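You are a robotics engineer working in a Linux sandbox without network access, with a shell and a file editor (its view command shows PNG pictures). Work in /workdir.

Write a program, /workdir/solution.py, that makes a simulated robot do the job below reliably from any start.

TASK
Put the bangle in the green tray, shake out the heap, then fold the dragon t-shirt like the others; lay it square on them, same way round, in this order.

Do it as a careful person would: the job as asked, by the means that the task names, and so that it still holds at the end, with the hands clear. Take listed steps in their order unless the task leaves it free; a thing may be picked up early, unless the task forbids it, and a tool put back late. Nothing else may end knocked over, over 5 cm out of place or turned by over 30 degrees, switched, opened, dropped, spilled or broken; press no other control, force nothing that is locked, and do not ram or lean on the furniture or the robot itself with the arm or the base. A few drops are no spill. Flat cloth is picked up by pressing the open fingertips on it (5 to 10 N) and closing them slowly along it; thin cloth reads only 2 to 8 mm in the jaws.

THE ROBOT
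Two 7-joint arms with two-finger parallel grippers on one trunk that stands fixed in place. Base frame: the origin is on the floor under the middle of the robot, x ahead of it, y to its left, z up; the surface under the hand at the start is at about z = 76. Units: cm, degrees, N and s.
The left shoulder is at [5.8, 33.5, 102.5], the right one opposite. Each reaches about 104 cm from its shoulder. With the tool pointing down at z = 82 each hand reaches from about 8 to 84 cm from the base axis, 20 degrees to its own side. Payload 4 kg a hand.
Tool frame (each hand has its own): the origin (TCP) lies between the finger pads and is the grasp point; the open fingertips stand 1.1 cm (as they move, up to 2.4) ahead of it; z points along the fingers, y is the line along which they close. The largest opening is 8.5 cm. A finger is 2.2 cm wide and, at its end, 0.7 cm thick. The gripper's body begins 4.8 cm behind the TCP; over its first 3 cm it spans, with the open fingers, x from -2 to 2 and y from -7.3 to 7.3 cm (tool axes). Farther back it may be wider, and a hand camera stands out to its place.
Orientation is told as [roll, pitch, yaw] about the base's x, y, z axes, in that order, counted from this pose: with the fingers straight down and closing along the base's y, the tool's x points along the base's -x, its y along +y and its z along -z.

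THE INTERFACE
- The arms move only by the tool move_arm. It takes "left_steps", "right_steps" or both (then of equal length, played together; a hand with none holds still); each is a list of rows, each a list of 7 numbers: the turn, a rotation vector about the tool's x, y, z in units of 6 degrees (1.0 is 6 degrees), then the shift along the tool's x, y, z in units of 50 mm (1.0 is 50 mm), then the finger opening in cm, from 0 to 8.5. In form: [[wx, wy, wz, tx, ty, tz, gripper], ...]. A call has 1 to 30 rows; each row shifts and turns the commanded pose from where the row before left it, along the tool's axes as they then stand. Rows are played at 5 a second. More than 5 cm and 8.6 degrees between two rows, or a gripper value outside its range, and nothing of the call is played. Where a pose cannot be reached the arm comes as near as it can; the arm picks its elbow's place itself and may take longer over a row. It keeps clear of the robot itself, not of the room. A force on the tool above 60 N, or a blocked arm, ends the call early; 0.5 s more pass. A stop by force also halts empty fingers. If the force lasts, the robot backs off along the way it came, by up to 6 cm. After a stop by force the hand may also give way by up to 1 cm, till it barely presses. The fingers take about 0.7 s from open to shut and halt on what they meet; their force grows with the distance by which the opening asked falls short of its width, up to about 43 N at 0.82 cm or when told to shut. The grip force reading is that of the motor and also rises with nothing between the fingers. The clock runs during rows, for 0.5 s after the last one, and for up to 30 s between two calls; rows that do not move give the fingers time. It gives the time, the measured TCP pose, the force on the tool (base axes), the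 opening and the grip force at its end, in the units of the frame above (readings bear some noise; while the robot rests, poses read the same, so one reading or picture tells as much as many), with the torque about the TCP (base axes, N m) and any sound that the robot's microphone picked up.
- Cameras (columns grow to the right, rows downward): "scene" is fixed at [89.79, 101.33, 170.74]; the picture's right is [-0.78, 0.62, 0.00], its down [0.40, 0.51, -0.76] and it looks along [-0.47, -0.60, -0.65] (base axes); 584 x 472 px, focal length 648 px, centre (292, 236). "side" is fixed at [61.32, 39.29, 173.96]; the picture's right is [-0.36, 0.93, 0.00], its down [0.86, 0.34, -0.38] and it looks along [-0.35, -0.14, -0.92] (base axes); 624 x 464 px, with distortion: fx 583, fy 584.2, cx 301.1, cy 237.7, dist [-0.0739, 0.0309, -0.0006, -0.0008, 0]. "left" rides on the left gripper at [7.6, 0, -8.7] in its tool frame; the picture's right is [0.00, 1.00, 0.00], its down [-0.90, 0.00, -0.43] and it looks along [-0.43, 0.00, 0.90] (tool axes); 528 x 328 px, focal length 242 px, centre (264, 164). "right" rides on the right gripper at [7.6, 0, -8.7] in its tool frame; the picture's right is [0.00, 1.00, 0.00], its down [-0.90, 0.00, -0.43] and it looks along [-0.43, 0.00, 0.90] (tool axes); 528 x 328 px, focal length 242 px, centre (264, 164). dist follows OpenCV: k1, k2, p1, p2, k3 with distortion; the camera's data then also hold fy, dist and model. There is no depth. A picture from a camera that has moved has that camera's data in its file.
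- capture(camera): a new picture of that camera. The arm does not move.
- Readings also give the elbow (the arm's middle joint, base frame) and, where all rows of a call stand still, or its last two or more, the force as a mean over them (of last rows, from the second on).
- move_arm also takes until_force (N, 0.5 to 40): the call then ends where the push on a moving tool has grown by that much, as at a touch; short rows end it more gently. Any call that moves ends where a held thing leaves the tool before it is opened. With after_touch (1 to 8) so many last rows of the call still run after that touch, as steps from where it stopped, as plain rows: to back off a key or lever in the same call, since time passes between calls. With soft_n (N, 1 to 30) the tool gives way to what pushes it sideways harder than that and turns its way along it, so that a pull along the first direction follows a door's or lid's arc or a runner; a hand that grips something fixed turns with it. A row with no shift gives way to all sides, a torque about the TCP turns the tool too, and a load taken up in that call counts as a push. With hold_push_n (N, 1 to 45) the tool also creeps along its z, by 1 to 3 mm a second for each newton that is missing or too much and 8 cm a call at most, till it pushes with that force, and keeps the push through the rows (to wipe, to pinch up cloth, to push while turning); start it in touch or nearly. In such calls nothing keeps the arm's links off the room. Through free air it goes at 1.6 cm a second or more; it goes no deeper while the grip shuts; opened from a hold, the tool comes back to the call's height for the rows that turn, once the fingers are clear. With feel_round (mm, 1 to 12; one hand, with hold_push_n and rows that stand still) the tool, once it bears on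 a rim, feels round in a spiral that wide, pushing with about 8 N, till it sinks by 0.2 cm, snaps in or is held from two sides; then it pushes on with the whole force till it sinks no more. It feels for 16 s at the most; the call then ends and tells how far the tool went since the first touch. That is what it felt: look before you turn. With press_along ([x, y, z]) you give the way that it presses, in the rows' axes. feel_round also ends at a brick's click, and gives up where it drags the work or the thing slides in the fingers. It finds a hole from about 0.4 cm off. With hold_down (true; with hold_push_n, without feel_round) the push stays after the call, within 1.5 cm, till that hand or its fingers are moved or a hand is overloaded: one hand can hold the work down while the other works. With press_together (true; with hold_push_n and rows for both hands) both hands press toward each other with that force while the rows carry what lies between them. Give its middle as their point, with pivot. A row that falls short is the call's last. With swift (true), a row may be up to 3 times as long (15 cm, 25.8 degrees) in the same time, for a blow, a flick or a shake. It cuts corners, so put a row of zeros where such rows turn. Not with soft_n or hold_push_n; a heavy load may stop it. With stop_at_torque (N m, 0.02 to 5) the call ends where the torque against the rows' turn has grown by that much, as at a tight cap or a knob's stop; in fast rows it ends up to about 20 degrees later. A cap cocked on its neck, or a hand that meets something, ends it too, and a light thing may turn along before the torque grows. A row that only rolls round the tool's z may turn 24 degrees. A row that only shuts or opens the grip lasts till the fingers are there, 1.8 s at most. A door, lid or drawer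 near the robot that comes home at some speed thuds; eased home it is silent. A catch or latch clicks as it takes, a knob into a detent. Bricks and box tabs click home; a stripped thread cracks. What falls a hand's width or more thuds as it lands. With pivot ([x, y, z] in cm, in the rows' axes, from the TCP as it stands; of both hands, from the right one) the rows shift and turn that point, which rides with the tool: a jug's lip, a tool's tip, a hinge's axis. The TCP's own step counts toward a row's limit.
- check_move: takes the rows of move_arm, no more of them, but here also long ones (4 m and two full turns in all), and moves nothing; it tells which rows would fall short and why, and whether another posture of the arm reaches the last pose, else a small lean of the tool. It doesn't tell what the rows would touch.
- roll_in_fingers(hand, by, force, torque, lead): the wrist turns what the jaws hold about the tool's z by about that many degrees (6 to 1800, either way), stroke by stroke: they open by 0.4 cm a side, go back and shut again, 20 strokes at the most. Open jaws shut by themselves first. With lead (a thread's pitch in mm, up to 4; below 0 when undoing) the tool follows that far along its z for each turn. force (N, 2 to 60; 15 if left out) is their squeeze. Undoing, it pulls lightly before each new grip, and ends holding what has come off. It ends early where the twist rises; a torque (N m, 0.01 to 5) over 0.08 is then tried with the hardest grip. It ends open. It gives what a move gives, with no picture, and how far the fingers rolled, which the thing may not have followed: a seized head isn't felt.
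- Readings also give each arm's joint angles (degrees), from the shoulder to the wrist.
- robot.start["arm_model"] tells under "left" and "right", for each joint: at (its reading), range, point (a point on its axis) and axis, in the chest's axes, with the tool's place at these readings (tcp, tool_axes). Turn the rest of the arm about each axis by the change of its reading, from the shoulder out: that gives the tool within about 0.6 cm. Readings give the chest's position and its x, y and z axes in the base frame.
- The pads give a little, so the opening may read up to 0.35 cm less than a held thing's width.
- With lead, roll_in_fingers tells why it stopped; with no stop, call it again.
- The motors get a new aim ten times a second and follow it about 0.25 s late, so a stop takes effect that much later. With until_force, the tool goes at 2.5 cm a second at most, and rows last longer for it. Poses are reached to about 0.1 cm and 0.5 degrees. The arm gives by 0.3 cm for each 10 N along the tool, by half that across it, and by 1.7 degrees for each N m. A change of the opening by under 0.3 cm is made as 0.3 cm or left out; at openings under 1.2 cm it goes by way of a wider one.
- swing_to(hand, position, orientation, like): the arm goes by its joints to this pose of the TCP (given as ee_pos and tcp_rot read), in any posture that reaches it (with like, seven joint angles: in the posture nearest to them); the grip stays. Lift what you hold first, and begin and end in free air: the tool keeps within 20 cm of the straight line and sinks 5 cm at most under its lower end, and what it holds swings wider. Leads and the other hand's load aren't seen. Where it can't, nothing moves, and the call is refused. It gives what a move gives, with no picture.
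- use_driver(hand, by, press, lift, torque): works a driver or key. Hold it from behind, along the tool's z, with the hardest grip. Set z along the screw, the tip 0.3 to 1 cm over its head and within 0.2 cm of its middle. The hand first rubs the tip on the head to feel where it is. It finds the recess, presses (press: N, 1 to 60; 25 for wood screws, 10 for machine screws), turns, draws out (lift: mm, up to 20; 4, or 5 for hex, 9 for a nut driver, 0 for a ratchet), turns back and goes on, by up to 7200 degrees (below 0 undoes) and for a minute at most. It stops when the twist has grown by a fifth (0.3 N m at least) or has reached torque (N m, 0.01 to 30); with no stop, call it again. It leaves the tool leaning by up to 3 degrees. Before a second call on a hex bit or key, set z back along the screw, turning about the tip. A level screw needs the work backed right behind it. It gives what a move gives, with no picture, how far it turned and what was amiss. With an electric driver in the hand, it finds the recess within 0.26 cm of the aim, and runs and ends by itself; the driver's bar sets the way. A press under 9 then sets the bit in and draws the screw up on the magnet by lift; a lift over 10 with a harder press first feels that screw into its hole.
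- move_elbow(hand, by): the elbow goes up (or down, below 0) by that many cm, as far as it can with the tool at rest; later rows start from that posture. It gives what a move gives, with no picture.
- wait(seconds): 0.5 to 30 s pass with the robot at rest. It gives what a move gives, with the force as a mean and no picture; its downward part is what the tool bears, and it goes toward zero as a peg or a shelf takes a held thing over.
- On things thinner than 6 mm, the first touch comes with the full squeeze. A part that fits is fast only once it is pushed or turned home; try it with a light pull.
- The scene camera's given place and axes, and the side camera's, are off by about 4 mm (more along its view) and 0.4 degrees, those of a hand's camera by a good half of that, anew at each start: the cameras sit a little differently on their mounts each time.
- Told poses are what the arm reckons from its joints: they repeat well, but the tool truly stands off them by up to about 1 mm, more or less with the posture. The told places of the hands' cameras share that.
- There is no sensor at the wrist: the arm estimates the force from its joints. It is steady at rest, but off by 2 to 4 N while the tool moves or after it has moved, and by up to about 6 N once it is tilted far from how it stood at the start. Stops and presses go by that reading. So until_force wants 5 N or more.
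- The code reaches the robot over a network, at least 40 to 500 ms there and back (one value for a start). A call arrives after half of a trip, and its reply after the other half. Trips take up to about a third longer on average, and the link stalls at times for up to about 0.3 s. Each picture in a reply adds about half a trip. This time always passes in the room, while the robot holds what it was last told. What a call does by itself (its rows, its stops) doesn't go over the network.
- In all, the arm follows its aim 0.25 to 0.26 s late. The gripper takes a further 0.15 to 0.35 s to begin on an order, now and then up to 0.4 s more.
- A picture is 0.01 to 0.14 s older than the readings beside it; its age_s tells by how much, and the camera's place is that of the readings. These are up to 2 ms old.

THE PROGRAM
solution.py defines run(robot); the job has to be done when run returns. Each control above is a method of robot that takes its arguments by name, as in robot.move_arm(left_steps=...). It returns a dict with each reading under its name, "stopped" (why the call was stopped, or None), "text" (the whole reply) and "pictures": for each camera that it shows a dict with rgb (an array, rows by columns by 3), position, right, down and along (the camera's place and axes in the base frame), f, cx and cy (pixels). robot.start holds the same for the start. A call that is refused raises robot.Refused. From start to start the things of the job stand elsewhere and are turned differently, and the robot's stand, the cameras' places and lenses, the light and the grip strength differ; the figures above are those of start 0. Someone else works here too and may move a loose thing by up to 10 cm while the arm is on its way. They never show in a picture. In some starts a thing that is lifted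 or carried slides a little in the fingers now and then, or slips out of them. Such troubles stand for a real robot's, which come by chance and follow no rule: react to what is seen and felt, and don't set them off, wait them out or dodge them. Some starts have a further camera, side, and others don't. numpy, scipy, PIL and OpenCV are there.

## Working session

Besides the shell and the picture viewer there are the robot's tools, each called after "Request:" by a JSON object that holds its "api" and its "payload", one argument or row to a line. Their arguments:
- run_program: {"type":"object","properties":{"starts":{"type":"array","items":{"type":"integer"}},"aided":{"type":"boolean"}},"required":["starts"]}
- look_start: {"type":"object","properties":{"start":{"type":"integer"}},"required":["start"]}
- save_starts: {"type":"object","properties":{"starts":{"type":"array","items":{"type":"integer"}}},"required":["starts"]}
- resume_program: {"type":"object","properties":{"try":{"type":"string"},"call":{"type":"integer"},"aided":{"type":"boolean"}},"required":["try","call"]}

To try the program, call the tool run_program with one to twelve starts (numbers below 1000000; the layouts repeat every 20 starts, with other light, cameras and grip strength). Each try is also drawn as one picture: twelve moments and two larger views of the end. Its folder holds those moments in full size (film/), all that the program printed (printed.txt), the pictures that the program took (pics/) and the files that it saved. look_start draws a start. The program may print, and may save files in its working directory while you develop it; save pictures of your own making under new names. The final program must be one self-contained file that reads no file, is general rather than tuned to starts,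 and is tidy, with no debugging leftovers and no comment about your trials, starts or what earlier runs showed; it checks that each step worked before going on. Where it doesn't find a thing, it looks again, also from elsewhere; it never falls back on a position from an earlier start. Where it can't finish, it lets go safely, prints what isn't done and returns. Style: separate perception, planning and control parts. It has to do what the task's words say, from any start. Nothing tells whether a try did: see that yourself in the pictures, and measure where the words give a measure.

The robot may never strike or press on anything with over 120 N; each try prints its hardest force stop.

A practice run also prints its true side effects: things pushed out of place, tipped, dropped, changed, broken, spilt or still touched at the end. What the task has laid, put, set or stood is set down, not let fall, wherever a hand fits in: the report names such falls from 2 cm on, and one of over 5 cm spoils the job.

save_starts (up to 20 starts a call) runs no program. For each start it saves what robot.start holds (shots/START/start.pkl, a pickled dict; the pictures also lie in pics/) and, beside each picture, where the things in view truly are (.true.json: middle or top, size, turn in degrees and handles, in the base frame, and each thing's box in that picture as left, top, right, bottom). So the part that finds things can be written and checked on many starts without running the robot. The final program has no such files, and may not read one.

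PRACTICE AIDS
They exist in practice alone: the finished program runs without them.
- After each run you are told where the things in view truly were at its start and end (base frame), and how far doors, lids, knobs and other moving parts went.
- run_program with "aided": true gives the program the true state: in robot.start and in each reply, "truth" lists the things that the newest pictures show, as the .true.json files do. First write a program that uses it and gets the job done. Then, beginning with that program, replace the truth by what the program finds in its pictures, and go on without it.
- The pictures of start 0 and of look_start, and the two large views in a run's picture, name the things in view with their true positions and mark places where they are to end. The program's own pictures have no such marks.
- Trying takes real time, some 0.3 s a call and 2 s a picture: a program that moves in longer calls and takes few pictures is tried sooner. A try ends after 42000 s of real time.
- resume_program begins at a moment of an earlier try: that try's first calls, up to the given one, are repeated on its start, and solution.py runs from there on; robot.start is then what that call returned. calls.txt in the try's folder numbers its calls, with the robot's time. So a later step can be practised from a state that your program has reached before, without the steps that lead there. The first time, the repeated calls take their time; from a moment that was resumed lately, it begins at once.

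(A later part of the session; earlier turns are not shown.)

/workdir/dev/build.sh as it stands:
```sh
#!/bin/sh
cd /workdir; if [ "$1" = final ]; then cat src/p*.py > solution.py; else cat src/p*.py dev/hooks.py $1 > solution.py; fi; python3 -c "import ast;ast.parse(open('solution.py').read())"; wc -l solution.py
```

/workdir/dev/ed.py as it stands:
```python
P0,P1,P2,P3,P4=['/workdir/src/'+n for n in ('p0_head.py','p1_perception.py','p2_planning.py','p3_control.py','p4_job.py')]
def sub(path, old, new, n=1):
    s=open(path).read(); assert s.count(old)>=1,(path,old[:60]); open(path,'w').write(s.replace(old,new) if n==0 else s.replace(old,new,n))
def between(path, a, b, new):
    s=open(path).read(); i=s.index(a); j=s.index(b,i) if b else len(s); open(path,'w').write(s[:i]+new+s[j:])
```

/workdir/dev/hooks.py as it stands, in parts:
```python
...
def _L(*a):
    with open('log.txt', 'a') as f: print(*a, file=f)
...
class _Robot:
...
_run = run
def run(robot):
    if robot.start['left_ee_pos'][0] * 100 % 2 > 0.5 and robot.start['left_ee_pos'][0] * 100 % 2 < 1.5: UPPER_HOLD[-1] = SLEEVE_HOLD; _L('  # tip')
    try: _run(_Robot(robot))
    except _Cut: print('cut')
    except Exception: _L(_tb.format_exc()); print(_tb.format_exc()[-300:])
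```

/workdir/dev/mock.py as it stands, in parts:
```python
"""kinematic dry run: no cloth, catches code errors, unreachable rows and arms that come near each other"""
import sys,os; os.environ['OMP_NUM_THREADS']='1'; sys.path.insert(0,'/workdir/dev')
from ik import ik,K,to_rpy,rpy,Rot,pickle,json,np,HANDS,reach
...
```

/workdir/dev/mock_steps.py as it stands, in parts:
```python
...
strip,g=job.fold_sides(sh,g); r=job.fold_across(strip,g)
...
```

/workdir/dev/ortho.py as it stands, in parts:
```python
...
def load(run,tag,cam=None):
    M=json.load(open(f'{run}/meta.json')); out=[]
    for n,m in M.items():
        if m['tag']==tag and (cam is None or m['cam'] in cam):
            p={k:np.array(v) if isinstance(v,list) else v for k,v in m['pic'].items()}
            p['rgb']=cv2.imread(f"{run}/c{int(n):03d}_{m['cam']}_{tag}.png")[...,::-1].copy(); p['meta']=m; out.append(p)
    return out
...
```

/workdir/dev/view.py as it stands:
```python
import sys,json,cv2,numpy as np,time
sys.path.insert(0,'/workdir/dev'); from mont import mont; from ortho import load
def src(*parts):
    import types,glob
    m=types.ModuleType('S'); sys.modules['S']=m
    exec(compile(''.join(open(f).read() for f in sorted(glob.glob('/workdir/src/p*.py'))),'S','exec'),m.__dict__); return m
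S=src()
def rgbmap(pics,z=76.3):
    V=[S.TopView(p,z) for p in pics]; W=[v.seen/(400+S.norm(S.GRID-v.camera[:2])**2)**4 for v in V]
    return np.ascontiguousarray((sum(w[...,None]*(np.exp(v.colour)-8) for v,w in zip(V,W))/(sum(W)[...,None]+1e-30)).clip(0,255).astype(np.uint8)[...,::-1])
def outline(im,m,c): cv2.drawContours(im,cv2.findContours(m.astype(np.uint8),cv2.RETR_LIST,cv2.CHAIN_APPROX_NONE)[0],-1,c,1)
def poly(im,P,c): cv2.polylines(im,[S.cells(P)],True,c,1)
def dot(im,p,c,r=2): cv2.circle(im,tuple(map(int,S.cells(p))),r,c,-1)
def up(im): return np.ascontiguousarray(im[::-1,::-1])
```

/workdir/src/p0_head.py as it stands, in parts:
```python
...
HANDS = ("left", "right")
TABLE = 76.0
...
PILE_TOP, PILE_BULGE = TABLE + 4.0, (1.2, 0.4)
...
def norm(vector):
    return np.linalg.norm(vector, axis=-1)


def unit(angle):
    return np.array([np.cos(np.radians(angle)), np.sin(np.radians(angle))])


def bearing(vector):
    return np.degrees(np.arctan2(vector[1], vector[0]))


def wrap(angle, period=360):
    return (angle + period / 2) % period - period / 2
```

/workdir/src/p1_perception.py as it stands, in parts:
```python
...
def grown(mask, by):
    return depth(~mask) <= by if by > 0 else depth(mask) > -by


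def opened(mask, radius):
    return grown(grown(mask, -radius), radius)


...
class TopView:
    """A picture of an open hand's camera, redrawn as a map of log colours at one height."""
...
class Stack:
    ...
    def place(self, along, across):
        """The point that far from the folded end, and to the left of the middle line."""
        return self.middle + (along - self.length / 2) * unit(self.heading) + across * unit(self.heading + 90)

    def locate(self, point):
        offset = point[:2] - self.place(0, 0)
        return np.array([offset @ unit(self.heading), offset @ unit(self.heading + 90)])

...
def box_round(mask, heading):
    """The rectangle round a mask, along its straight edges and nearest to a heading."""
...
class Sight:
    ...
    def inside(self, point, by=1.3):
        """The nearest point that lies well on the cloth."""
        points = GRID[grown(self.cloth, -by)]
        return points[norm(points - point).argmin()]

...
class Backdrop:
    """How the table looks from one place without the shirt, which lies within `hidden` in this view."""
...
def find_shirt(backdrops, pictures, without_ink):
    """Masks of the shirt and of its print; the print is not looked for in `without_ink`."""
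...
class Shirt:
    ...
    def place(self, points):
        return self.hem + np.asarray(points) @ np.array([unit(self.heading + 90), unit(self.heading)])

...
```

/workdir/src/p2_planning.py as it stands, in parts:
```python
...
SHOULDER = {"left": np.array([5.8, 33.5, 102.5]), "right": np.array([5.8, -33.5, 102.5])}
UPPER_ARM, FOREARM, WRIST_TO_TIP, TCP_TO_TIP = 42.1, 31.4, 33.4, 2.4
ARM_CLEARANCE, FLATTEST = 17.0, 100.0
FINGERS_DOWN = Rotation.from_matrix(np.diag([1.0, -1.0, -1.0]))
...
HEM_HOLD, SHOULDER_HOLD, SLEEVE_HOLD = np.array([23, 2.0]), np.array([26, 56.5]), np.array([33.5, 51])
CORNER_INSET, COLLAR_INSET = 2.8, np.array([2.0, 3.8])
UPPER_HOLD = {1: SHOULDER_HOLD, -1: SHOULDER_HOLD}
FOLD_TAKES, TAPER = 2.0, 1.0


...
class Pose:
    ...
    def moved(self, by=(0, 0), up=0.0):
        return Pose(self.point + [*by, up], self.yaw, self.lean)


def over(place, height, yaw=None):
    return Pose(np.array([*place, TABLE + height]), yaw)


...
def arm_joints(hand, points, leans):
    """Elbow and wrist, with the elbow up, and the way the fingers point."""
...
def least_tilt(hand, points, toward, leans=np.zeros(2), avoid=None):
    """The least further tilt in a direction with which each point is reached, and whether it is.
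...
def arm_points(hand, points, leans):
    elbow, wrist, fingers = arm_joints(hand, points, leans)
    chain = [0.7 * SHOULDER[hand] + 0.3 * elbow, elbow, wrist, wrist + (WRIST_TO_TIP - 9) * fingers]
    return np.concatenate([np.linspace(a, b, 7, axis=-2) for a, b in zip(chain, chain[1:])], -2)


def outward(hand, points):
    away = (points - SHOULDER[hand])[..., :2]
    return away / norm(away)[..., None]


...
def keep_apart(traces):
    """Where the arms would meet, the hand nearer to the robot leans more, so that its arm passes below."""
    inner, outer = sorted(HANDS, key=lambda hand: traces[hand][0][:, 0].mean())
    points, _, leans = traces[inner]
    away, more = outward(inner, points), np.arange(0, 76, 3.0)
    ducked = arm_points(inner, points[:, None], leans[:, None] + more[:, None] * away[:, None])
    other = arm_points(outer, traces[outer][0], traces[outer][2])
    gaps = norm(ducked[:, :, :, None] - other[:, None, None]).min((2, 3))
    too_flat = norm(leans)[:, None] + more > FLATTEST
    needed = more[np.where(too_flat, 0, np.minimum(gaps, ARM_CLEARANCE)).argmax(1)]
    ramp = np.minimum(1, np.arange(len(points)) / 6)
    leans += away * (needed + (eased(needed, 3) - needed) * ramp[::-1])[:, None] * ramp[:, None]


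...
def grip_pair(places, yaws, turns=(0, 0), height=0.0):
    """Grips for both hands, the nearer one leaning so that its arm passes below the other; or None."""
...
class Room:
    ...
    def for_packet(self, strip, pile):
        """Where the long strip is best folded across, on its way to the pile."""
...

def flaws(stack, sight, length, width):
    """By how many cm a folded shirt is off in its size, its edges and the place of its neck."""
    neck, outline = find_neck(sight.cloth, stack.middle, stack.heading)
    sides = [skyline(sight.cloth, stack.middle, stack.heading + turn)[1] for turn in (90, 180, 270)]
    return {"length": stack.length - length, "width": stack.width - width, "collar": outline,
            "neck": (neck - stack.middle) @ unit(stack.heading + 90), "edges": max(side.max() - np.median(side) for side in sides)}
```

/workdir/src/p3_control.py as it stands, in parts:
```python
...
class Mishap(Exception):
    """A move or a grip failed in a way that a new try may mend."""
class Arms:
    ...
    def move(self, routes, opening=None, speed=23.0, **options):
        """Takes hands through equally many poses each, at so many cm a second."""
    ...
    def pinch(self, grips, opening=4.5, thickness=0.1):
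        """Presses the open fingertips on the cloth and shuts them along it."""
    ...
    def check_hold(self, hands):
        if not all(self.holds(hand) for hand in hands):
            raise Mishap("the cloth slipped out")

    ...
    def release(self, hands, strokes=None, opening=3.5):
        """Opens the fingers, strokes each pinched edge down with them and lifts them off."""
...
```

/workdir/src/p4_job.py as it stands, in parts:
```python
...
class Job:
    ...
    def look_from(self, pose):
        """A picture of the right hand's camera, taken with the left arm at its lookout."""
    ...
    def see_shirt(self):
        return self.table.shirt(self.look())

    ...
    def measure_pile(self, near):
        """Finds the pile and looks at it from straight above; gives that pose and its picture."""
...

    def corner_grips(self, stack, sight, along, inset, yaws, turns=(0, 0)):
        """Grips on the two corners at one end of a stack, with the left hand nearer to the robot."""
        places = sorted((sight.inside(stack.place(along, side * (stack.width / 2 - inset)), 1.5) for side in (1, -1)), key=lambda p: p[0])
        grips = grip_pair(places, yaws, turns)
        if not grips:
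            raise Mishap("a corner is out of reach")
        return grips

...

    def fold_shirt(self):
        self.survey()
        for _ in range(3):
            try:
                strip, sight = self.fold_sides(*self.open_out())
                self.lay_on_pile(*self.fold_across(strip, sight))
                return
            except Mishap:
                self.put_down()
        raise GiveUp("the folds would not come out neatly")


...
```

```bash
cd /workdir/dev && cat > /tmp/e.py <<'EOF'
import sys; sys.path.insert(0,'/workdir/dev')
from ed import *
sub(P2, """    chain = [0.7 * SHOULDER[hand] + 0.3 * elbow, elbow,""", """    shoulder = SHOULDER[hand] - [4, 0, 0] + 0 * wrist
    chain = [shoulder - [0, 0, 25], shoulder, elbow,""")
sub(P2, '''def flaws(stack''', '''def nearest_to_fold(pile):
    """How near to the pile's folded end the left hand gets."""
    for along in np.arange(FOLD_INSET, 9, 0.5):
        point = np.array([*pile.place(along, pile.width / 2 - CORNER_INSET), PILE_TOP + 1])
        if least_tilt("left", point, outward("left", point))[1]:
            break
    return along


def flaws(stack''')
sub(P2, "CORNER_INSET, COLLAR_INSET = 2.8, np.array([2.0, 3.8])", "CORNER_INSET, FOLD_INSET, COLLAR_INSET = 2.8, 2.3, np.array([2.0, 3.8])")
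between(P4, "    def corner_grips(", "    def fold_shirt(", '''    def corner_grips(self, stack, sight, alongs, inset, yaws, turns=(0, 0)):
        """Grips on the two corners at one end of a stack, with the left hand nearer to the robot."""
        near = np.sign(unit(stack.heading)[1]) * (stack.width / 2 - inset)
        grips = grip_pair([sight.inside(stack.place(along, side * near), 1.5) for along, side in zip(alongs, (1, -1))], yaws, turns)
        if not grips:
            raise Mishap("a corner is out of reach")
        return grips

    def carry(self, grips, ends, stack, way, speed, turns=(0, 0)):
        """Takes two held corners toward their places on a stack, by stations: (shift along it, height, share of the wrists' turns)."""
        turn = wrap(bearing(ends[0] - ends[1]) - bearing(grips["left"].point - grips["right"].point))
        self.arms.move({hand: [grips[hand].moved(up=4)] + [over(end + shift * unit(stack.heading), height,
                                                                grips[hand].yaw + turn + share * more) for shift, height, share in way]
                        for hand, end, more in zip(HANDS, ends, turns)}, speed=speed)
        self.arms.check_hold(HANDS)

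    def fold_across(self, strip, sight):
        """Lifts the strip by its shoulders and lays it back over its own lower end.

        The wrists turn the corners outward on the way, so that the collar does not curl over."""
        packet, turns = self.room.for_packet(strip, self.pile), (EAR_TURN, -EAR_TURN)
        grips = self.corner_grips(strip, sight, 2 * [strip.length - COLLAR_INSET[1]], COLLAR_INSET[0],
                                  (strip.heading + EAR_YAW, strip.heading - EAR_YAW), turns)
        self.arms.pinch(grips, thickness=0.3)
        top, half = packet.length - COLLAR_INSET[1] - 1, norm(grips["left"].point - grips["right"].point) / 2
        way = [(22 - top, 38, 0), (10 - top, 50, 0), (-top, top + 2, 0.2), (-0.45 * top, 0.6 * top, 0.7), (0, 1.3, 1)]
        self.carry(grips, [packet.place(top, side * half) for side in (1, -1)], packet, way, 20, turns)
        self.arms.release(HANDS, [5 * unit(packet.heading + side * EAR_TURN / 2) for side in (1, -1)])
        sight = self.see_shirt()
        packet = box_round(opened(sight.cloth, 2), packet.heading)
        flaws(packet, sight, self.pile.length, self.pile.width)
        return packet, sight

    def lay_on_pile(self, packet, sight):
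        """Draws the packet onto the pile by its folded end."""
        lookout, picture = self.measure_pile(self.pile.middle)
        backdrop = Backdrop(TopView(picture, PILE_TOP + 0.7), self.table.edge, grown(sight.cloth, 5))
        grips = self.corner_grips(packet, sight, (nearest_to_fold(self.pile), FOLD_INSET), CORNER_INSET,
                                  (packet.heading, packet.heading + 90))
        self.arms.pinch(grips, thickness=0.6)
        ends = [self.pile.place(*packet.locate(grips[hand].point) + ((self.pile.length - packet.length) / 2, 0)) for hand in HANDS]
        height = PILE_TOP - TABLE
        self.carry(grips, ends, self.pile, [(self.pile.length - 2, height + 7, 0), (10, height + 4, 0), (0, height + 1, 0)], 14)
        self.arms.release(HANDS)
        sight = find_shirt([backdrop], [self.look_from(lookout)], backdrop.view.seen)
        flaws(box_round(opened(sight.cloth, 2), self.pile.heading), sight, self.pile.length, self.pile.width)

''')
sub(P2, "FOLD_TAKES, TAPER = 2.0, 1.0", "FOLD_TAKES, TAPER = 2.0, 1.0\nEAR_YAW, EAR_TURN = 45, 90")
EOF
python3 /tmp/e.py; ./build.sh; python3 - <<'EOF'
import pickle
for n in range(20):
    s=pickle.load(open(f'/workdir/shots/{n}/start.pkl','rb')); print(n, s['left_ee_pos'], end='; ')
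EOF
time V=1 python3 mock.py 1 18
```

```text
1362 solution.py
0 [47.09, 59.91, 104.6]; 1 [44.68, 49.39, 103.34]; 2 [47.26, 41.24, 106.31]; 3 [45.01, 43.72, 109.28]; 4 [39.71, 37.14, 110.82]; 5 [38.3, 57.26, 104.28]; 6 [45.7, 42.94, 107.58]; 7 [49.5, 55.03, 106.1]; 8 [43.84, 61.17, 105.71]; 9 [38.26, 49.73, 114.4]; 10 [46.69, 58.96, 103.42]; 11 [40.13, 42.42, 110.62]; 12 [29.76, 45.45, 114.0]; 13 [45.42, 52.93, 105.89]; 14 [44.21, 44.45, 105.38]; 15 [42.0, 53.88, 109.26]; 16 [40.94, 47.47, 113.71]; 17 [46.03, 40.25, 105.21]; 18 [43.69, 32.38, 109.07]; 19 [42.48, 46.11, 111.37]; 1 t=202
   take_end l[31, -14] y-146 l[0, 0]>[0, 0];
   spread.hang_ l[74, 47] y55 l[0, 0]>[0, 0] r[31, -14] y55 l[0, 0]>[0, 0];
   lay_by_side. l[74, 59] y-1 l[5, 0]>[5, 0] r[42, 15] y53 l[0, 0]>[0, 0];
   lay_by_side. l[54, 51] y69 l[0, 0]>[0, 0] r[35, 0] y69 l[0, 0]>[0, 0];  head -107 tilts [47, 27];
   fold_sides.f l[98, 38] y29 l[41, 22]>[41, 22] r[84, -14] y59 l[13, 23]>[13, 23];
   fold_sides.f l[54, 51] y71 l[0, 0]>[0, 0] r[35, 0] y71 l[0, 0]>[0, 0];
   fold_across l[46, -9] y-62 l[3, -6]>[3, -6] r[70, -17] y27 l[0, 0]>[0, 0];
   lay_on_pile l[31, -19] y-95 l[-1, -10]>[-1, -10] r[54, -21] y-5 l[0, 0]>[0, 0];  NEAR lay_on_pile.release 12.2 row 2/3 links 2.8,1.2 at [21, -32, 105] q[[77, 75, 2, 30], [-33, 39, 0, 77]];  NEAR lay_on_pile.look_from.uncross 12.0 row 0/9 links 2.9,1.3 at [23, -32, 111] q[[75, 63, 2, 43], [-32, 39, 0, 74]]
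18 t=203
   take_end l[50, -18] y-127 l[0, 0]>[0, 0];
   spread.hang_ l[81, 49] y65 l[8, 18]>[8, 18] r[50, -18] y65 l[0, 0]>[0, 0];
   lay_by_side. l[81, 56] y-11 l[17, -3]>[17, -3] r[46, 16] y48 l[0, 0]>[0, 0];
   lay_by_side. l[40, 32] y-86 l[0, 0]>[0, 0] r[44, -22] y93 l[0, 0]>[0, 0];  head -83 tilts [29, 45];
   fold_sides.f l[86, 37] y-47 l[19, -21]>[19, -21] r[94, -16] y42 l[32, 30]>[32, 30];
   fold_sides.f l[40, 32] y-85 l[0, 0]>[0, 0] r[44, -22] y94 l[0, 0]>[0, 0];
   fold_across l[58, -27] y-37 l[25, -19]>[25, -19] r[83, -24] y52 l[11, 15]>[11, 14];
   lay_on_pile l[46, -17] y-90 l[0, -15]>[0, -15] r[69, -21] y0 l[0, 0]>[0, 0]

real	0m9.883s
user	0m17.073s
sys	0m0.742s
```

```bash
cd /workdir/dev && cat > /tmp/e.py <<'EOF'
import sys; sys.path.insert(0,'/workdir/dev')
from ed import *
sub(P2, "SHOULDER[hand] - [4, 0, 0] + 0 * wrist", "SHOULDER[hand] - [1.5, 0, 0] + 0 * wrist")
between(P2, "    ducked = arm_points(inner", "    ramp = np", """    ducked = points[:, None], leans[:, None] + more[:, None] * away[:, None]
    other = arm_points(outer, traces[outer][0], traces[outer][2])
    gaps = norm(arm_points(inner, *ducked)[:, :, :, None] - other[:, None, None]).min((2, 3))
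    too_low = arm_joints(inner, *ducked)[1][..., 2] < LOWEST_WRIST
    needed = more[np.where(too_low, 0, np.minimum(gaps, ARM_CLEARANCE)).argmax(1)]
""")
sub(P2, "ARM_CLEARANCE, FLATTEST = 17.0, 100.0", "ARM_CLEARANCE, LOWEST_WRIST = 17.0, TABLE + 16")
EOF
python3 /tmp/e.py; ./build.sh; time python3 mock.py | cut -c1-330
```

```text
1362 solution.py
0 t=201  head -103 tilts [45, 39]
1 t=202  head -107 tilts [47, 27];  NEAR lay_on_pile.look_from.uncross 13.9 row 0/9 links 2.9,1.2 at [23, -30, 107] q[[74, 62, 0, 54], [-32, 39, 0, 74]]
2 t=203  head -83 tilts [24, 42]
3 t=202  head -81 tilts [23, 45];  NEAR lay_on_pile.look_from.uncross 14.0 row 0/8 links 2.9,1.4 at [27, -31, 113] q[[71, 62, 2, 43], [-28, 43, 0, 65]]
4 t=202  head -99 tilts [45, 45]
5 t=201  head -103 tilts [47, 35]
6 t=201  head -103 tilts [44, 34];  NEAR lay_on_pile.release 14.0 row 2/3 links 2.9,1.1 at [20, -30, 102] q[[76, 66, 0, 56], [-29, 35, 0, 85]]
7 t=202  head -87 tilts [31, 45]
8 t=202  head -91 tilts [40, 45]
9 t=201  head -105 tilts [46, 31]
10 t=200  head -101 tilts [41, 37]
11 t=200  head -105 tilts [46, 31]
12 t=203  head -89 tilts [33, 47]
13 t=203  head -87 tilts [34, 45]
14 t=204  head -89 tilts [35, 41]
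15 t=203  head -83 tilts [22, 43]
16 t=201  head -103 tilts [44, 34]
17 t=204  head -85 tilts [29, 42]
18 t=203  head -83 tilts [29, 45]
19 t=201  head -99 tilts [45, 41]

real	1m40.849s
user	2m56.716s
sys	0m4.473s
```

```bash
cd /workdir/dev && python3 - <<'EOF'
from ed import *
sub('/workdir/dev/hooks.py', "    try: _run(_Robot(robot))", "    global EAR_YAW, EAR_TURN\n    EAR_YAW, EAR_TURN = ((0, 0), (45, 90), (90, 0))[round(robot.start['left_ee_pos'][1] * 100) % 3]; _L('  # ear', EAR_YAW, EAR_TURN)\n    try: _run(_Robot(robot))")
EOF
./build.sh
tail -12 ../solution.py
```

```text
1364 solution.py
        return r
    setattr(owner, name, g) if owner else globals().__setitem__(name, g)
for _o, _n in ((ShirtFit, 'best'), (Room, 'best_frame'), (None, 'side_holds'), (None, 'box_round'), (None, 'flaws'), (None, 'far_crease'), (None, 'near_crease'), (None, 'find_pile'), (None, 'find_bangle'), (None, 'follow_tray')): _logged(_o, _n)
Mishap.__init__ = lambda s, *a: (_L('  ! Mishap', *a), Exception.__init__(s, *a))[1]
_run = run
def run(robot):
    if robot.start['left_ee_pos'][0] * 100 % 2 > 0.5 and robot.start['left_ee_pos'][0] * 100 % 2 < 1.5: UPPER_HOLD[-1] = SLEEVE_HOLD; _L('  # tip')
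    global EAR_YAW, EAR_TURN
    EAR_YAW, EAR_TURN = ((0, 0), (45, 90), (90, 0))[round(robot.start['left_ee_pos'][1] * 100) % 3]; _L('  # ear', EAR_YAW, EAR_TURN)
    try: _run(_Robot(robot))
    except _Cut: print('cut')
    except Exception: _L(_tb.format_exc()); print(_tb.format_exc()[-300:])
```

Request:
{"api": "run_program", "payload": {
  "starts": [0,1,2,3,5,6,7,8,12,14,18,19],
  "aided": true
}}

```text
start 0: the program ran to its end; ended at 303 s after 149 calls; force stops 0; side effects: none; picture: runs/011_start0/film.png
truly, at the start (base frame, cm): bangle middle [41.4, 37.2, 77.1], turned -179.0 degrees; bangle tray top [36.5, 56.5, 76.5], turned -107.0 degrees; dragon t-shirt middle [46.4, 10.1, 80.3], its own corners (two of the hem, then the upper outer ends) [[52.7, 19.8, 76.2], [47.8, 15.6, 76.1], [35.2, 17.0, 77.1], [44.2, 17.5, 76.1]], the middle of its top edge [40.4, 5.3, 78.3], 13% lying open; green tray middle [36.5, 56.5, 77.2], turned -107.0 degrees
truly, at the end (base frame, cm): bangle middle [36.6, 56.3, 77.6], turned -179.0 degrees; bangle tray top [36.5, 56.5, 76.5], turned -107.0 degrees; dragon t-shirt middle [39.4, -32.2, 80.5], its own corners (two of the hem, then the upper outer ends) [[36.4, -22.2, 79.9], [43.1, -21.8, 79.0], [51.4, -22.1, 79.6], [36.8, -25.8, 81.1]], the middle of its top edge [37.0, -15.5, 76.2], 31% lying open; folded orange t-shirt middle [39.3, -42.2, 78.9], turned -2.0 degrees
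truly, parts that move: laptop lid turns from 0 (shut) to 125 (open) degrees: 110.1 at the start, 110.1 to 110.1 on the way, 110.1 at the end; iron heat dial turns from 0 (shut) to 270 (open) degrees: 0 at the start, 0 to 0 on the way, 0 at the end; lint roller's sticky roll turns from 0 (shut) to 360 (open) degrees: 0 at the start, 0 to 0 on the way, 0 at the end

start 1: the program ran to its end; ended at 437 s after 203 calls; force stops 0; side effects: none; picture: runs/011_start1/film.png
truly, at the start (base frame, cm): bangle middle [39.7, 31.4, 77.1], turned -147.0 degrees; bangle tray top [42.3, 47.5, 76.5], turned -78.0 degrees; dragon t-shirt middle [44.7, -1.3, 80.3], its own corners (two of the hem, then the upper outer ends) [[51.8, -10.5, 76.2], [49.4, -4.5, 76.1], [54.8, 7.0, 77.1], [52.4, -1.7, 76.1]], the middle of its top edge [42.1, 5.9, 78.3], 13% lying open; green tray middle [42.3, 47.5, 77.2], turned -78.0 degrees
truly, at the end (base frame, cm): bangle middle [42.0, 47.3, 77.6], turned -151.0 degrees; bangle tray top [42.3, 47.5, 76.5], turned -78.0 degrees; dragon t-shirt middle [49.4, -2.9, 77.3], its own corners (two of the hem, then the upper outer ends) [[53.4, 12.5, 77.3], [61.9, 11.7, 77.2], [51.9, -3.5, 77.1], [34.2, -2.0, 76.1]], the middle of its top edge [48.9, 11.2, 77.4], 30% lying open
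truly, parts that move: laptop lid turns from 0 (shut) to 125 (open) degrees: 110.1 at the start, 110.1 to 110.1 on the way, 110.1 at the end; lint roller's sticky roll turns from 0 (shut) to 360 (open) degrees: 0 at the start, 0 to 0 on the way, 0 at the end; iron heat dial turns from 0 (shut) to 270 (open) degrees: 0 at the start, 0 to 0 on the way, 0 at the end
cut

start 2: the program ran to its end; ended at 460 s after 165 calls; force stops 0; side effects: none; picture: runs/011_start2/film.png
truly, at the start (base frame, cm): bangle middle [48.6, 28.5, 77.1], turned 141.0 degrees; bangle tray top [52.2, 44.7, 76.5], turned -118.0 degrees; dragon t-shirt middle [53.8, 0.7, 80.3], its own corners (two of the hem, then the upper outer ends) [[43.0, -3.5, 76.2], [49.4, -2.9, 76.1], [58.9, -11.4, 77.1], [51.2, -6.6, 76.1]], the middle of its top edge [61.5, 1.1, 78.3], 13% lying open; green tray middle [52.2, 44.7, 77.2], turned -118.0 degrees
truly, at the end (base frame, cm): bangle middle [52.1, 44.6, 77.6], turned 139.0 degrees; bangle tray top [52.2, 44.7, 76.5], turned -118.0 degrees; dragon t-shirt middle [66.6, 12.4, 77.8], its own corners (two of the hem, then the upper outer ends) [[69.9, 35.4, 76.2], [77.6, 39.0, 76.5], [54.0, 7.0, 76.1], [62.7, -4.2, 76.1]], the middle of its top edge [44.7, -5.8, 76.4], 36% lying open
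truly, parts that move: laptop lid turns from 0 (shut) to 125 (open) degrees: 110.1 at the start, 110.1 to 110.1 on the way, 110.1 at the end
cut

start 3: the program ran to its end; ended at 290 s after 124 calls; force stops 0; side effects: none; picture: runs/011_start3/film.png
truly, at the start (base frame, cm): bangle middle [41.0, 24.8, 77.1], turned -82.0 degrees; bangle tray top [47.1, 46.7, 76.5], turned -56.0 degrees; dragon t-shirt middle [48.7, 0.5, 80.3], its own corners (two of the hem, then the upper outer ends) [[38.7, -5.2, 76.2], [44.9, -3.7, 76.1], [55.5, -10.7, 77.1], [47.2, -7.1, 76.1]], the middle of its top edge [56.3, 2.1, 78.3], 13% lying open; green tray middle [47.1, 46.7, 77.2], turned -56.0 degrees
truly, at the end (base frame, cm): bangle middle [46.9, 46.6, 77.6], turned -86.0 degrees; bangle tray top [47.1, 46.7, 76.5], turned -56.0 degrees; dragon t-shirt middle [66.8, 19.6, 76.6], its own corners (two of the hem, then the upper outer ends) [[58.9, 58.5, 76.2], [96.4, 46.5, 77.0], [77.1, -5.7, 76.5], [33.7, 17.7, 76.1]], the middle of its top edge [58.1, -7.8, 76.2], 88% lying open; swatch tile middle [120.0, 37.5, 76.3], turned -86.0 degrees; laptop lid middle [91.8, -42.3, 88.0], turned to 110.1 degrees (shut 0.0, open 125.0); laptop middle [77.3, -45.4, 76.8], turned -78.0 degrees; mobile phone middle [122.0, -10.0, 76.4], turned -8.0 degrees
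truly, parts that move: laptop lid turns from 0 (shut) to 125 (open) degrees: 110.1 at the start, 110.1 to 110.1 on the way, 110.1 at the end; lint roller's sticky roll turns from 0 (shut) to 360 (open) degrees: 0 at the start, 0 to 0 on the way, 0 at the end
Not done (the folds would not come out neatly): the t-shirt is not folded on the pile

start 5: the program ran to its end; ended at 460 s after 226 calls; force stops 0; side effects: none; picture: runs/011_start5/film.png
truly, at the start (base frame, cm): bangle middle [43.1, 33.0, 77.1], turned -71.0 degrees; bangle tray top [39.9, 52.0, 76.5], turned -75.0 degrees; dragon t-shirt middle [48.8, 5.5, 80.3], its own corners (two of the hem, then the upper outer ends) [[38.5, 0.1, 76.2], [44.8, 1.4, 76.1], [55.2, -5.9, 77.1], [47.0, -2.0, 76.1]], the middle of its top edge [56.3, 6.9, 78.3], 13% lying open; green tray middle [39.9, 52.0, 77.2], turned -75.0 degrees
truly, at the end (base frame, cm): bangle middle [39.5, 51.6, 77.6], turned -67.0 degrees; bangle tray top [39.9, 52.0, 76.5], turned -75.0 degrees; dragon t-shirt middle [44.4, -36.9, 81.3], its own corners (two of the hem, then the upper outer ends) [[41.2, -22.7, 81.1], [48.8, -23.1, 80.8], [50.1, -34.2, 82.9], [34.8, -33.2, 81.7]], the middle of its top edge [41.7, -20.3, 80.2], 28% lying open; folded orange t-shirt middle [44.4, -37.2, 78.9], turned -1.0 degrees
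truly, parts that move: laptop lid turns from 0 (shut) to 125 (open) degrees: 110.1 at the start, 110.1 to 110.1 on the way, 110.1 at the end; lint roller's sticky roll turns from 0 (shut) to 360 (open) degrees: 0 at the start, 0 to 0 on the way, 0 at the end

start 6: the program ran to its end; ended at 439 s after 190 calls; force stops 0; side effects: none; picture: runs/011_start6/film.png
truly, at the start (base frame, cm): bangle middle [43.0, 24.1, 77.1], turned -15.0 degrees; bangle tray top [34.7, 47.1, 76.5], turned -113.0 degrees; dragon t-shirt middle [44.6, -0.1, 80.1], its own corners (two of the hem, then the upper outer ends) [[43.5, 14.1, 76.2], [46.3, 0.5, 76.1], [34.3, 4.9, 76.3], [49.2, 9.3, 76.1]], the middle of its top edge [49.1, -13.4, 76.9], 13% lying open; green tray middle [34.7, 47.1, 77.2], turned -113.0 degrees
truly, at the end (base frame, cm): bangle middle [34.6, 47.3, 77.6], turned -16.0 degrees; bangle tray top [34.7, 47.1, 76.5], turned -113.0 degrees; dragon t-shirt middle [39.9, -42.7, 81.0], its own corners (two of the hem, then the upper outer ends) [[38.6, -28.0, 81.0], [44.7, -25.3, 80.6], [49.3, -40.4, 80.8], [30.9, -40.9, 80.9]], the middle of its top edge [39.0, -28.9, 81.4], 32% lying open; folded orange t-shirt middle [39.4, -42.8, 78.9], turned 0.0 degrees
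truly, parts that move: laptop lid turns from 0 (shut) to 125 (open) degrees: 110.1 at the start, 110.1 to 110.1 on the way, 110.1 at the end; lint roller's sticky roll turns from 0 (shut) to 360 (open) degrees: 0 at the start, 0 to 0 on the way, 0 at the end

start 7: the program ran to its end; ended at 454 s after 189 calls; force stops 0; side effects: none; picture: runs/011_start7/film.png
truly, at the start (base frame, cm): bangle middle [53.5, 35.2, 77.1], turned 133.0 degrees; bangle tray top [55.8, 50.3, 76.5], turned -114.0 degrees; dragon t-shirt middle [60.1, 8.6, 80.3], its own corners (two of the hem, then the upper outer ends) [[69.6, 2.0, 76.2], [65.6, 7.0, 76.1], [67.3, 19.6, 77.1], [67.6, 10.6, 76.1]], the middle of its top edge [55.4, 14.7, 78.3], 13% lying open; green tray middle [55.8, 50.3, 77.2], turned -114.0 degrees
truly, at the end (base frame, cm): bangle middle [55.5, 50.0, 77.6], turned 127.0 degrees; bangle tray top [55.8, 50.3, 76.5], turned -114.0 degrees; dragon t-shirt middle [70.9, 27.5, 77.5], its own corners (two of the hem, then the upper outer ends) [[83.0, 24.2, 76.4], [93.4, 63.1, 76.3], [75.6, 17.0, 77.0], [62.8, 6.4, 76.1]], the middle of its top edge [66.2, 4.1, 76.3], 39% lying open; green tray middle [55.8, 50.3, 77.2], turned -114.0 degrees; folded orange t-shirt middle [54.7, -35.0, 78.9], turned 2.0 degrees; folded green t-shirt middle [54.8, -34.2, 76.9], turned 1.0 degrees
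truly, parts that move: laptop lid turns from 0 (shut) to 125 (open) degrees: 110.1 at the start, 110.1 to 110.1 on the way, 110.1 at the end
Not done (the shirt would not lie flat): the t-shirt is not folded on the pile

start 8: the program ran to its end; ended at 286 s after 151 calls; force stops 0; side effects: none; picture: runs/011_start8/film.png
truly, at the start (base frame, cm): bangle middle [58.9, 44.7, 77.1], turned -161.0 degrees; bangle tray top [55.6, 68.0, 76.5], turned -99.0 degrees; dragon t-shirt middle [58.7, 15.4, 80.3], its own corners (two of the hem, then the upper outer ends) [[49.0, 9.0, 76.2], [55.2, 10.9, 76.1], [66.2, 4.6, 77.1], [57.7, 7.8, 76.1]], the middle of its top edge [66.1, 17.5, 78.3], 13% lying open; green tray middle [55.6, 68.0, 77.2], turned -99.0 degrees
truly, at the end (base frame, cm): bangle middle [55.3, 68.0, 77.6], turned -163.0 degrees; bangle tray top [55.6, 68.0, 76.5], turned -99.0 degrees; dragon t-shirt middle [53.2, -27.8, 81.1], its own corners (two of the hem, then the upper outer ends) [[45.5, -14.4, 80.8], [57.6, -13.9, 80.5], [64.3, -24.9, 82.2], [37.2, -26.4, 79.1]], the middle of its top edge [50.7, -10.8, 79.0], 30% lying open; folded orange t-shirt middle [54.7, -29.6, 78.9], turned 2.0 degrees
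truly, parts that move: laptop lid turns from 0 (shut) to 125 (open) degrees: 110.1 at the start, 110.1 to 110.1 on the way, 110.1 at the end; lint roller's sticky roll turns from 0 (shut) to 360 (open) degrees: 0 at the start, 0 to 0 on the way, 0 at the end

start 12: the program ran to its end; ended at 460 s after 174 calls; force stops 0; side effects: none; picture: runs/011_start12/film.png
truly, at the start (base frame, cm): bangle middle [55.9, 40.8, 77.1], turned -77.0 degrees; bangle tray top [54.0, 60.3, 76.5], turned -76.0 degrees; dragon t-shirt middle [59.7, 15.2, 80.1], its own corners (two of the hem, then the upper outer ends) [[70.4, 24.6, 76.2], [61.2, 14.3, 76.1], [57.5, 26.5, 76.3], [70.0, 17.1, 76.1]], the middle of its top edge [51.7, 3.7, 76.9], 13% lying open; folded orange t-shirt middle [54.8, -30.3, 78.9], turned 1.0 degrees
truly, at the end (base frame, cm): bangle middle [53.7, 60.8, 77.6], turned -78.0 degrees; bangle tray top [54.0, 60.4, 76.5], turned -76.0 degrees; dragon t-shirt middle [76.2, 29.4, 76.9], its own corners (two of the hem, then the upper outer ends) [[89.1, 70.8, 78.6], [73.1, 34.8, 76.1], [68.0, -2.0, 76.4], [51.8, 38.8, 76.3]], the middle of its top edge [69.9, 5.4, 76.2], 42% lying open
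truly, parts that move: laptop lid turns from 0 (shut) to 125 (open) degrees: 110.1 at the start, 110.1 to 110.1 on the way, 110.1 at the end
cut

start 14: the program ran to its end; ended at 468 s after 183 calls; force stops 0; side effects: none; picture: runs/011_start14/film.png
truly, at the start (base frame, cm): bangle middle [58.0, 29.4, 77.1], turned -168.0 degrees; bangle tray top [55.2, 55.8, 76.5], turned -91.0 degrees; dragon t-shirt middle [60.2, 5.3, 80.1], its own corners (two of the hem, then the upper outer ends) [[70.3, -4.7, 76.2], [59.4, 3.7, 76.1], [71.3, 8.3, 76.3], [62.9, -4.8, 76.1]], the middle of its top edge [48.2, 12.4, 76.9], 13% lying open; green tray middle [55.2, 55.8, 77.2], turned -91.0 degrees
truly, at the end (base frame, cm): bangle middle [54.5, 56.2, 77.6], turned -175.0 degrees; bangle tray top [55.2, 55.8, 76.5], turned -91.0 degrees; dragon t-shirt middle [66.6, 12.9, 76.3], its own corners (two of the hem, then the upper outer ends) [[44.4, 49.1, 76.2], [89.4, 48.5, 77.2], [86.7, -8.1, 76.7], [35.4, -3.9, 72.1]], the middle of its top edge [66.9, -16.9, 76.2], 93% lying open
truly, parts that move: laptop lid turns from 0 (shut) to 125 (open) degrees: 110.1 at the start, 110.1 to 110.1 on the way, 110.1 at the end
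cut

start 18: the program ran to its end; ended at 480 s after 192 calls; force stops 0; side effects: none; picture: runs/011_start18/film.png
truly, at the start (base frame, cm): bangle middle [58.4, 25.7, 77.1], turned 75.0 degrees; bangle tray top [50.1, 43.4, 76.5], turned -77.0 degrees; dragon t-shirt middle [59.0, -5.9, 80.3], its own corners (two of the hem, then the upper outer ends) [[59.7, -17.5, 76.2], [61.1, -11.2, 76.1], [72.0, -4.7, 77.1], [65.2, -10.6, 76.1]], the middle of its top edge [60.9, 1.5, 78.3], 13% lying open; green tray middle [50.1, 43.4, 77.2], turned -77.0 degrees
truly, at the end (base frame, cm): bangle middle [49.5, 43.7, 77.6], turned 75.0 degrees; bangle tray top [50.1, 43.4, 76.5], turned -77.0 degrees; dragon t-shirt middle [67.2, 0.3, 76.3], its own corners (two of the hem, then the upper outer ends) [[40.5, 33.4, 76.3], [85.1, 38.2, 77.5], [86.8, -18.7, 76.8], [35.9, -19.3, 74.4]], the middle of its top edge [70.5, -29.5, 76.2], 93% lying open
truly, parts that move: laptop lid turns from 0 (shut) to 125 (open) degrees: 110.1 at the start, 110.1 to 110.1 on the way, 110.1 at the end
cut

start 19: the program ran to its end; ended at 391 s after 189 calls; force stops 0; side effects: none; picture: runs/011_start19/film.png
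truly, at the start (base frame, cm): bangle middle [34.6, 47.9, 77.1], turned -143.0 degrees; bangle tray top [33.0, 63.5, 76.5], turned -110.0 degrees; dragon t-shirt middle [45.0, 15.4, 80.1], its own corners (two of the hem, then the upper outer ends) [[59.1, 13.3, 76.2], [45.2, 13.6, 76.1], [52.2, 24.4, 76.3], [53.1, 8.8, 76.1]], the middle of its top edge [31.1, 14.0, 76.9], 13% lying open; green tray middle [33.0, 63.5, 77.2], turned -110.0 degrees; folded orange t-shirt middle [39.3, -31.3, 78.9], turned 0.0 degrees; folded green t-shirt middle [39.7, -30.4, 76.9], turned -1.0 degrees
truly, at the end (base frame, cm): bangle middle [33.3, 63.4, 77.6], turned -143.0 degrees; bangle tray top [33.0, 63.5, 76.5], turned -110.0 degrees; dragon t-shirt middle [37.6, -30.1, 80.9], its own corners (two of the hem, then the upper outer ends) [[33.1, -19.7, 80.9], [46.9, -17.7, 80.6], [48.7, -20.9, 82.5], [24.6, -26.9, 80.5]], the middle of its top edge [35.4, -13.6, 76.6], 31% lying open; folded orange t-shirt middle [39.8, -33.0, 78.9], turned 3.0 degrees
truly, parts that move: laptop lid turns from 0 (shut) to 125 (open) degrees: 110.1 at the start, 110.1 to 110.5 on the way, 110.5 at the end; lint roller's sticky roll turns from 0 (shut) to 360 (open) degrees: 0 at the start, 0 to 0 on the way, 0 at the end; iron heat dial turns from 0 (shut) to 270 (open) degrees: 0 at the start, 0 to 0 on the way, 0 at the end
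```

```bash
cd /workdir && cat dev/brief.py dev/looks.py dev/gridv.py && python3 dev/brief.py 011 | cut -c1-1500
```

```text
import sys,re,glob
def brief(d):
    out=[];last=None
    for l in open(d+'/log.txt'):
        l=l.rstrip()
        m=re.match(r'(\d+) \[(\d+)\] t=([\d.]+) \S+ (\S+)',l)
        if m:
            t=m[4].replace('open_out','').strip('.').split('.')[0]; wall=m[2]
            if t and t!=last: out.append(f'{t}@{m[1]}')
            last=t
        elif '! Mishap' in l: out.append('!'+l.split('Mishap')[1].strip()[:40].replace(' ','_'))
        elif '> best ' in l: out.append('fit(%.3f,%s)'%(float(re.search(r'misfit=(?:np.float\d+\()?([\d.]+)',l)[1]),'up' if 'face_up=True' in l else 'dn'))
        elif l.startswith('  # '): out.append('<'+l[4:]+'>')
    print(d.split('start')[1],f'[{int(wall)//60}min]',*out)
for d in sorted(glob.glob(f'/workdir/runs/{sys.argv[1]}_start*'),key=lambda d:int(d.split('start')[1])):
    if len(sys.argv)<3 or d.split('start')[1] in sys.argv[2:]: brief(d)
"""looks.py RUN START[:from[-to]] ... : top-view maps of every look"""
from view import *
import re
def pics(run):
    M=json.load(open(f'{run}/meta.json')); out={}
    for n,m in M.items():
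        p={k:np.array(v) if isinstance(v,list) else v for k,v in m['pic'].items()}
        p['rgb']=cv2.imread(f"{run}/c{int(n):03d}_{m['cam']}_{m['tag']}.png")[...,::-1].copy(); p['meta']=m; p['n']=int(n); out[int(n)]=p
    return out
def looks(run):
    P=pics(run)
    if int(run.split('/')[-1][:3])>9: return {n:[p,P[n-1]] for n,p in P.items() if p['meta']['cam']=='left' and n-1 in P and P[n-1]['meta']['cam']=='right' and not p['meta']['tag'].startswith('x.')}
    if int(run.split('/')[-1][:3])>7: return {n:[p,P[n-1],P[n-3]] for n,p in P.items() if p['meta']['cam']=='left' and n-1 in P and n-3 in P and P[n-1]['meta']['cam']=='right' and not p['meta']['tag'].startswith('x.')}
    return {n:[p,P[n+1]] for n,p in P.items() if p['meta']['cam']=='left' and n+1 in P and P[n+1]['meta']['cam']=='right' and not p['meta']['tag'].startswith('x.')}
def truth(P,name='dragon'):
    return next((t for p in P for t in p['meta']['truth'] or [] if name in t['name']),None)
def sel(args):
    for a in args:
        s,_,r=a.partition(':'); lo,_,hi=r.partition('-'); yield s,int(lo or 0),int(hi or 9999)
if __name__=='__main__':
    ims=[];lab=[]
    for s,lo,hi in sel(sys.argv[3:]):
        for n,P in looks(f'/workdir/runs/{sys.argv[1]}_start{s}').items():
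            if lo<=n<=hi:
                im=rgbmap(P); t=truth(P)
                for c,col in zip(t['own_corners'] if t else [],((255,0,0),(0,0,255),(0,140,255),(255,200,0))): dot(im,c,col,3)
                ims.append(up(im)[:,20:400]); lab.append(f'{s}:{n}')
    mont(ims,int(sys.argv[2]),'/workdir/tmp/m.png',min(1750//int(sys.argv[2]),570),lab)
from looks import *
def framed(P,origin,heading,ur=(-40,40),vr=(-5,72),k=7,z=76.4,grid=True):
    """picture in the frame (left, ahead): ahead is up"""
    u=np.arange(ur[1],ur[0],-1/k); v=np.arange(vr[1],vr[0],-1/k); W=S.Shirt(np.array(origin,float),heading).place(np.stack(np.meshgrid(u,v),-1))
    acc=0;ws=1e-30
    for p in P:
        r=np.dstack([W,np.full(W.shape[:2],z)])-p['position']; a=r@p['along']; px=[(p[c]+p['f']*(r@p[x])/a).astype(np.float32) for c,x in(('cx','right'),('cy','down'))]
        w=S.lookup(S.TopView(p,z).seen*1.0,W)**8/(400+S.norm(W-p['position'][:2])**2)**8
        acc=acc+w[...,None]*cv2.remap(p['rgb'],*px,cv2.INTER_CUBIC); ws=ws+w[...,None]
    im=np.ascontiguousarray((acc/ws).clip(0,255).astype(np.uint8)[...,::-1]); to=lambda q:np.round((np.array([ur[1],vr[1]])-np.array(q))*k).astype(np.int32)
    if grid:
        for a in range(-60,61,5):
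            for b in range(-60,81,5): cv2.circle(im,tuple(map(int,to((a,b)))),2 if a%10==0 and b%10==0 else 1,(255,0,0) if a and b else (0,0,255),-1)
    return im,to
if __name__=='__main__':
    ims=[]
    for s,n in((5,81),(2,105),(5,121),(2,87),(5,103),(12,115)):
        P=looks(f'/workdir/runs/007_start{s}')[n]; t=truth(P); c=np.array(t['own_corners'])[:,:2]; o=c[:2].mean(0); nk=np.array(t['neck'][:2])
        if len(ims)>2: hd=S.box_round(S.filled(np.array([c[1],c[2],c[2]+.01])),0).heading if 0 else {2:-113.5,5:-110,12:-85.5}[s]; o=nk-62*S.unit(hd)
        else: hd=S.bearing(nk-o)
        im,to=framed(P,o,hd); cv2.polylines(im,[to(S.OUTLINE)],True,(0,150,0),1); ims.append(im)
    mont(ims,3,'/workdir/tmp/m.png')
0 [76min] <tip> <ear 0 0> put_bangle_away@1 survey@25 take_heap@34 draw_out@36 take_end@43 draw_out@47 spread@54 fit(0.055,up) lay_by_side@66 fit(0.029,dn) fold_sides@81 fold_across@115 lay_on_pile@134
1 [103min] <ear 45 90> put_bangle_away@1 survey@25 take_heap@34 draw_out@36 take_end@43 draw_out@47 spread@54 fit(0.118,dn) take_end@66 draw_out@70 spread@77 fit(0.035,up) take_end@89 draw_out@93 spread@100 fit(0.032,dn) lay_by_side@112 fit(0.031,up) lay_by_side@127 fit(0.028,dn) fold_sides@142 fold_across@176 lay_on_pile@195 !a_hand_fell_short put_down@199 uncross@200
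2 [103min] <ear 90 0> put_bangle_away@1 survey@27 take_heap@35 draw_out@37 take_end@44 draw_out@48 spread@55 fit(0.041,up) lay_by_side@67 fit(0.098,dn) lay_by_side@82 fit(0.083,dn) take_heap@97 draw_out@101 take_end@108 draw_out@112 spread@119 fit(0.145,dn) take_end@131 draw_out@135 raise_elbow@140 spread@143 fit(0.330,dn) take_end@155 draw_out@159
3 [64min] <tip> <ear 45 90> put_bangle_away@1 survey@25 take_heap@34 draw_out@36 take_end@43 draw_out@47 spread@54 raise_elbow@64 fit(0.046,dn) lay_by_side@67 fit(0.055,dn) lay_by_side@82 fit(0.100,up) lay_by_side@97 fit(0.053,dn) fold_sides@112 !stopped_in_row_9_(left_hand):_the_arm_wa put_down@113 fit(0.052,dn) fold_sides@117 !stopped_in_row_9_(left_hand):_the_arm_wa put_down@118 fit(0.051,dn) fold_sides@122 !stopped_in_row_9_(left_hand):_the_arm_wa put_down@123
5 [107min] <ear 90 0> put_bangle_away@1 survey@25 take_heap@34 draw_out@36 take_end@43 draw_out@47 spread@54 take_end@66 draw_out@70 spread@77 fit(0.046,up) take_end@89 draw_out@93 spread@100 fit(0.032,dn) lay_by_side@112 fit(0.038,up) lay_by_side@127 fit(0.042,dn) fold_sides@142 fold_across@176 lay_on_pile@195
6 [105min] <ear 45 90> put_bangle_away@1 survey@25 take_heap@34 draw_out@36 take_end@43 draw_out@47 spread@54 fit(0.037,up) take_end@66 draw_out@70 spread@77 fit(0.043,dn) lay_by_side@89 fit(0.034,up) lay_by_side@104 raise_elbow@117 fit(0.025,dn) fold_sides@120 fold_across@154 lay_on_pile@173
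7 [99min] <ear 45 90> put_bangle_away@1 survey@25 take_heap@33 draw_out@35 take_end@42 draw_out@46 spread@53 !stopped_in_row_9_(left_hand):_the_arm_wa put_down@54 take_heap@58 draw_out@62 take_end@69 draw_out@73 spread@80 fit(0.346,dn) take_end@92 draw_out@96 spread@103 !stopped_in_row_9_(left_hand):_the_arm_wa put_down@104 take_heap@108 draw_out@116 take_end@123 draw_out@127 spread@134 !stopped_in_row_9_(left_hand):_the_arm_wa put_down@135 take_heap@139 draw_out@143 take_end@150 draw_out@154 spread@161 !stopped_in_row_9_(left_hand):_the_arm_wa put_down@162 take_heap@166 draw_out@174 take_end@181 draw_out@185 put_down@189
8 [71min] <ear 0 0> put_bangle_away@1 survey@27 take_heap@35 draw_out@37 take_end@44 draw_out@48 spread@55 fit(0.044,up) lay_by_side@67 fit(0.033,dn) fold_sides@82 fold_across@116 lay_on_pile@135
12 [106min] <ear 0 0> put_bangle_away@1 survey@27 take_heap@35 draw_out@37 take_end@44 draw_out@48 spread@55 take_end@67 draw_out@71 spread@78 fit(0.065,up) take_end@90 draw_out@94 spread@101 !stopped_in_row_9_(left_hand):_the_arm_wa put_down@102 take_heap@106 draw_out@114 take_end@121 draw_out@125 spread@132 !stopped_in_row_9_(left_hand):_the_arm_wa put_down@133 take_heap@137 draw_out@145 take_end@152 draw_out@156 spread@163
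14 [106min] <tip> <ear 90 0> put_bangle_away@1 survey@25 take_heap@33 draw_out@35 take_end@42 draw_out@46 spread@53 fit(0.043,dn) take_end@65 draw_out@69 spread@76 fit(0.041,dn) lay_by_side@88 fit(0.057,up) lay_by_side@103 fit(0.036,up) lay_by_side@118 fit(0.033,dn) fold_sides@133 !a_side_cannot_be_folded_as_it_lies put_down@150 fit(0.038,dn) lay_by_side@154 fit(0.088,up) lay_by_side@169
18 [106min] <tip> <ear 45 90> put_bangle_away@1 survey@27 take_heap@35 draw_out@37 take_end@44 draw_out@48 spread@55 fit(0.043,up) lay_by_side@67 fit(0.056,dn) lay_by_side@82 fit(0.090,up) lay_by_side@97 fit(0.060,up) lay_by_side@112 fit(0.027,dn) fold_sides@127 !a_side_cannot_be_folded_as_it_lies put_down@144 fit(0.039,dn) lay_by_side@148 fit(0.073,up) lay_by_side@163 fit(0.038,up) lay_by_side@178
19 [97min] <ear 0 0> put_bangle_away@1 survey@25 take_heap@34 draw_out@36 take_end@43 draw_out@47 spread@54 fit(0.074,dn) take_end@66 draw_out@70 spread@77 fit(0.044,dn) lay_by_side@89 fit(0.060,up) lay_by_side@104 fit(0.037,dn) fold_sides@119 fold_across@153 lay_on_pile@172
```

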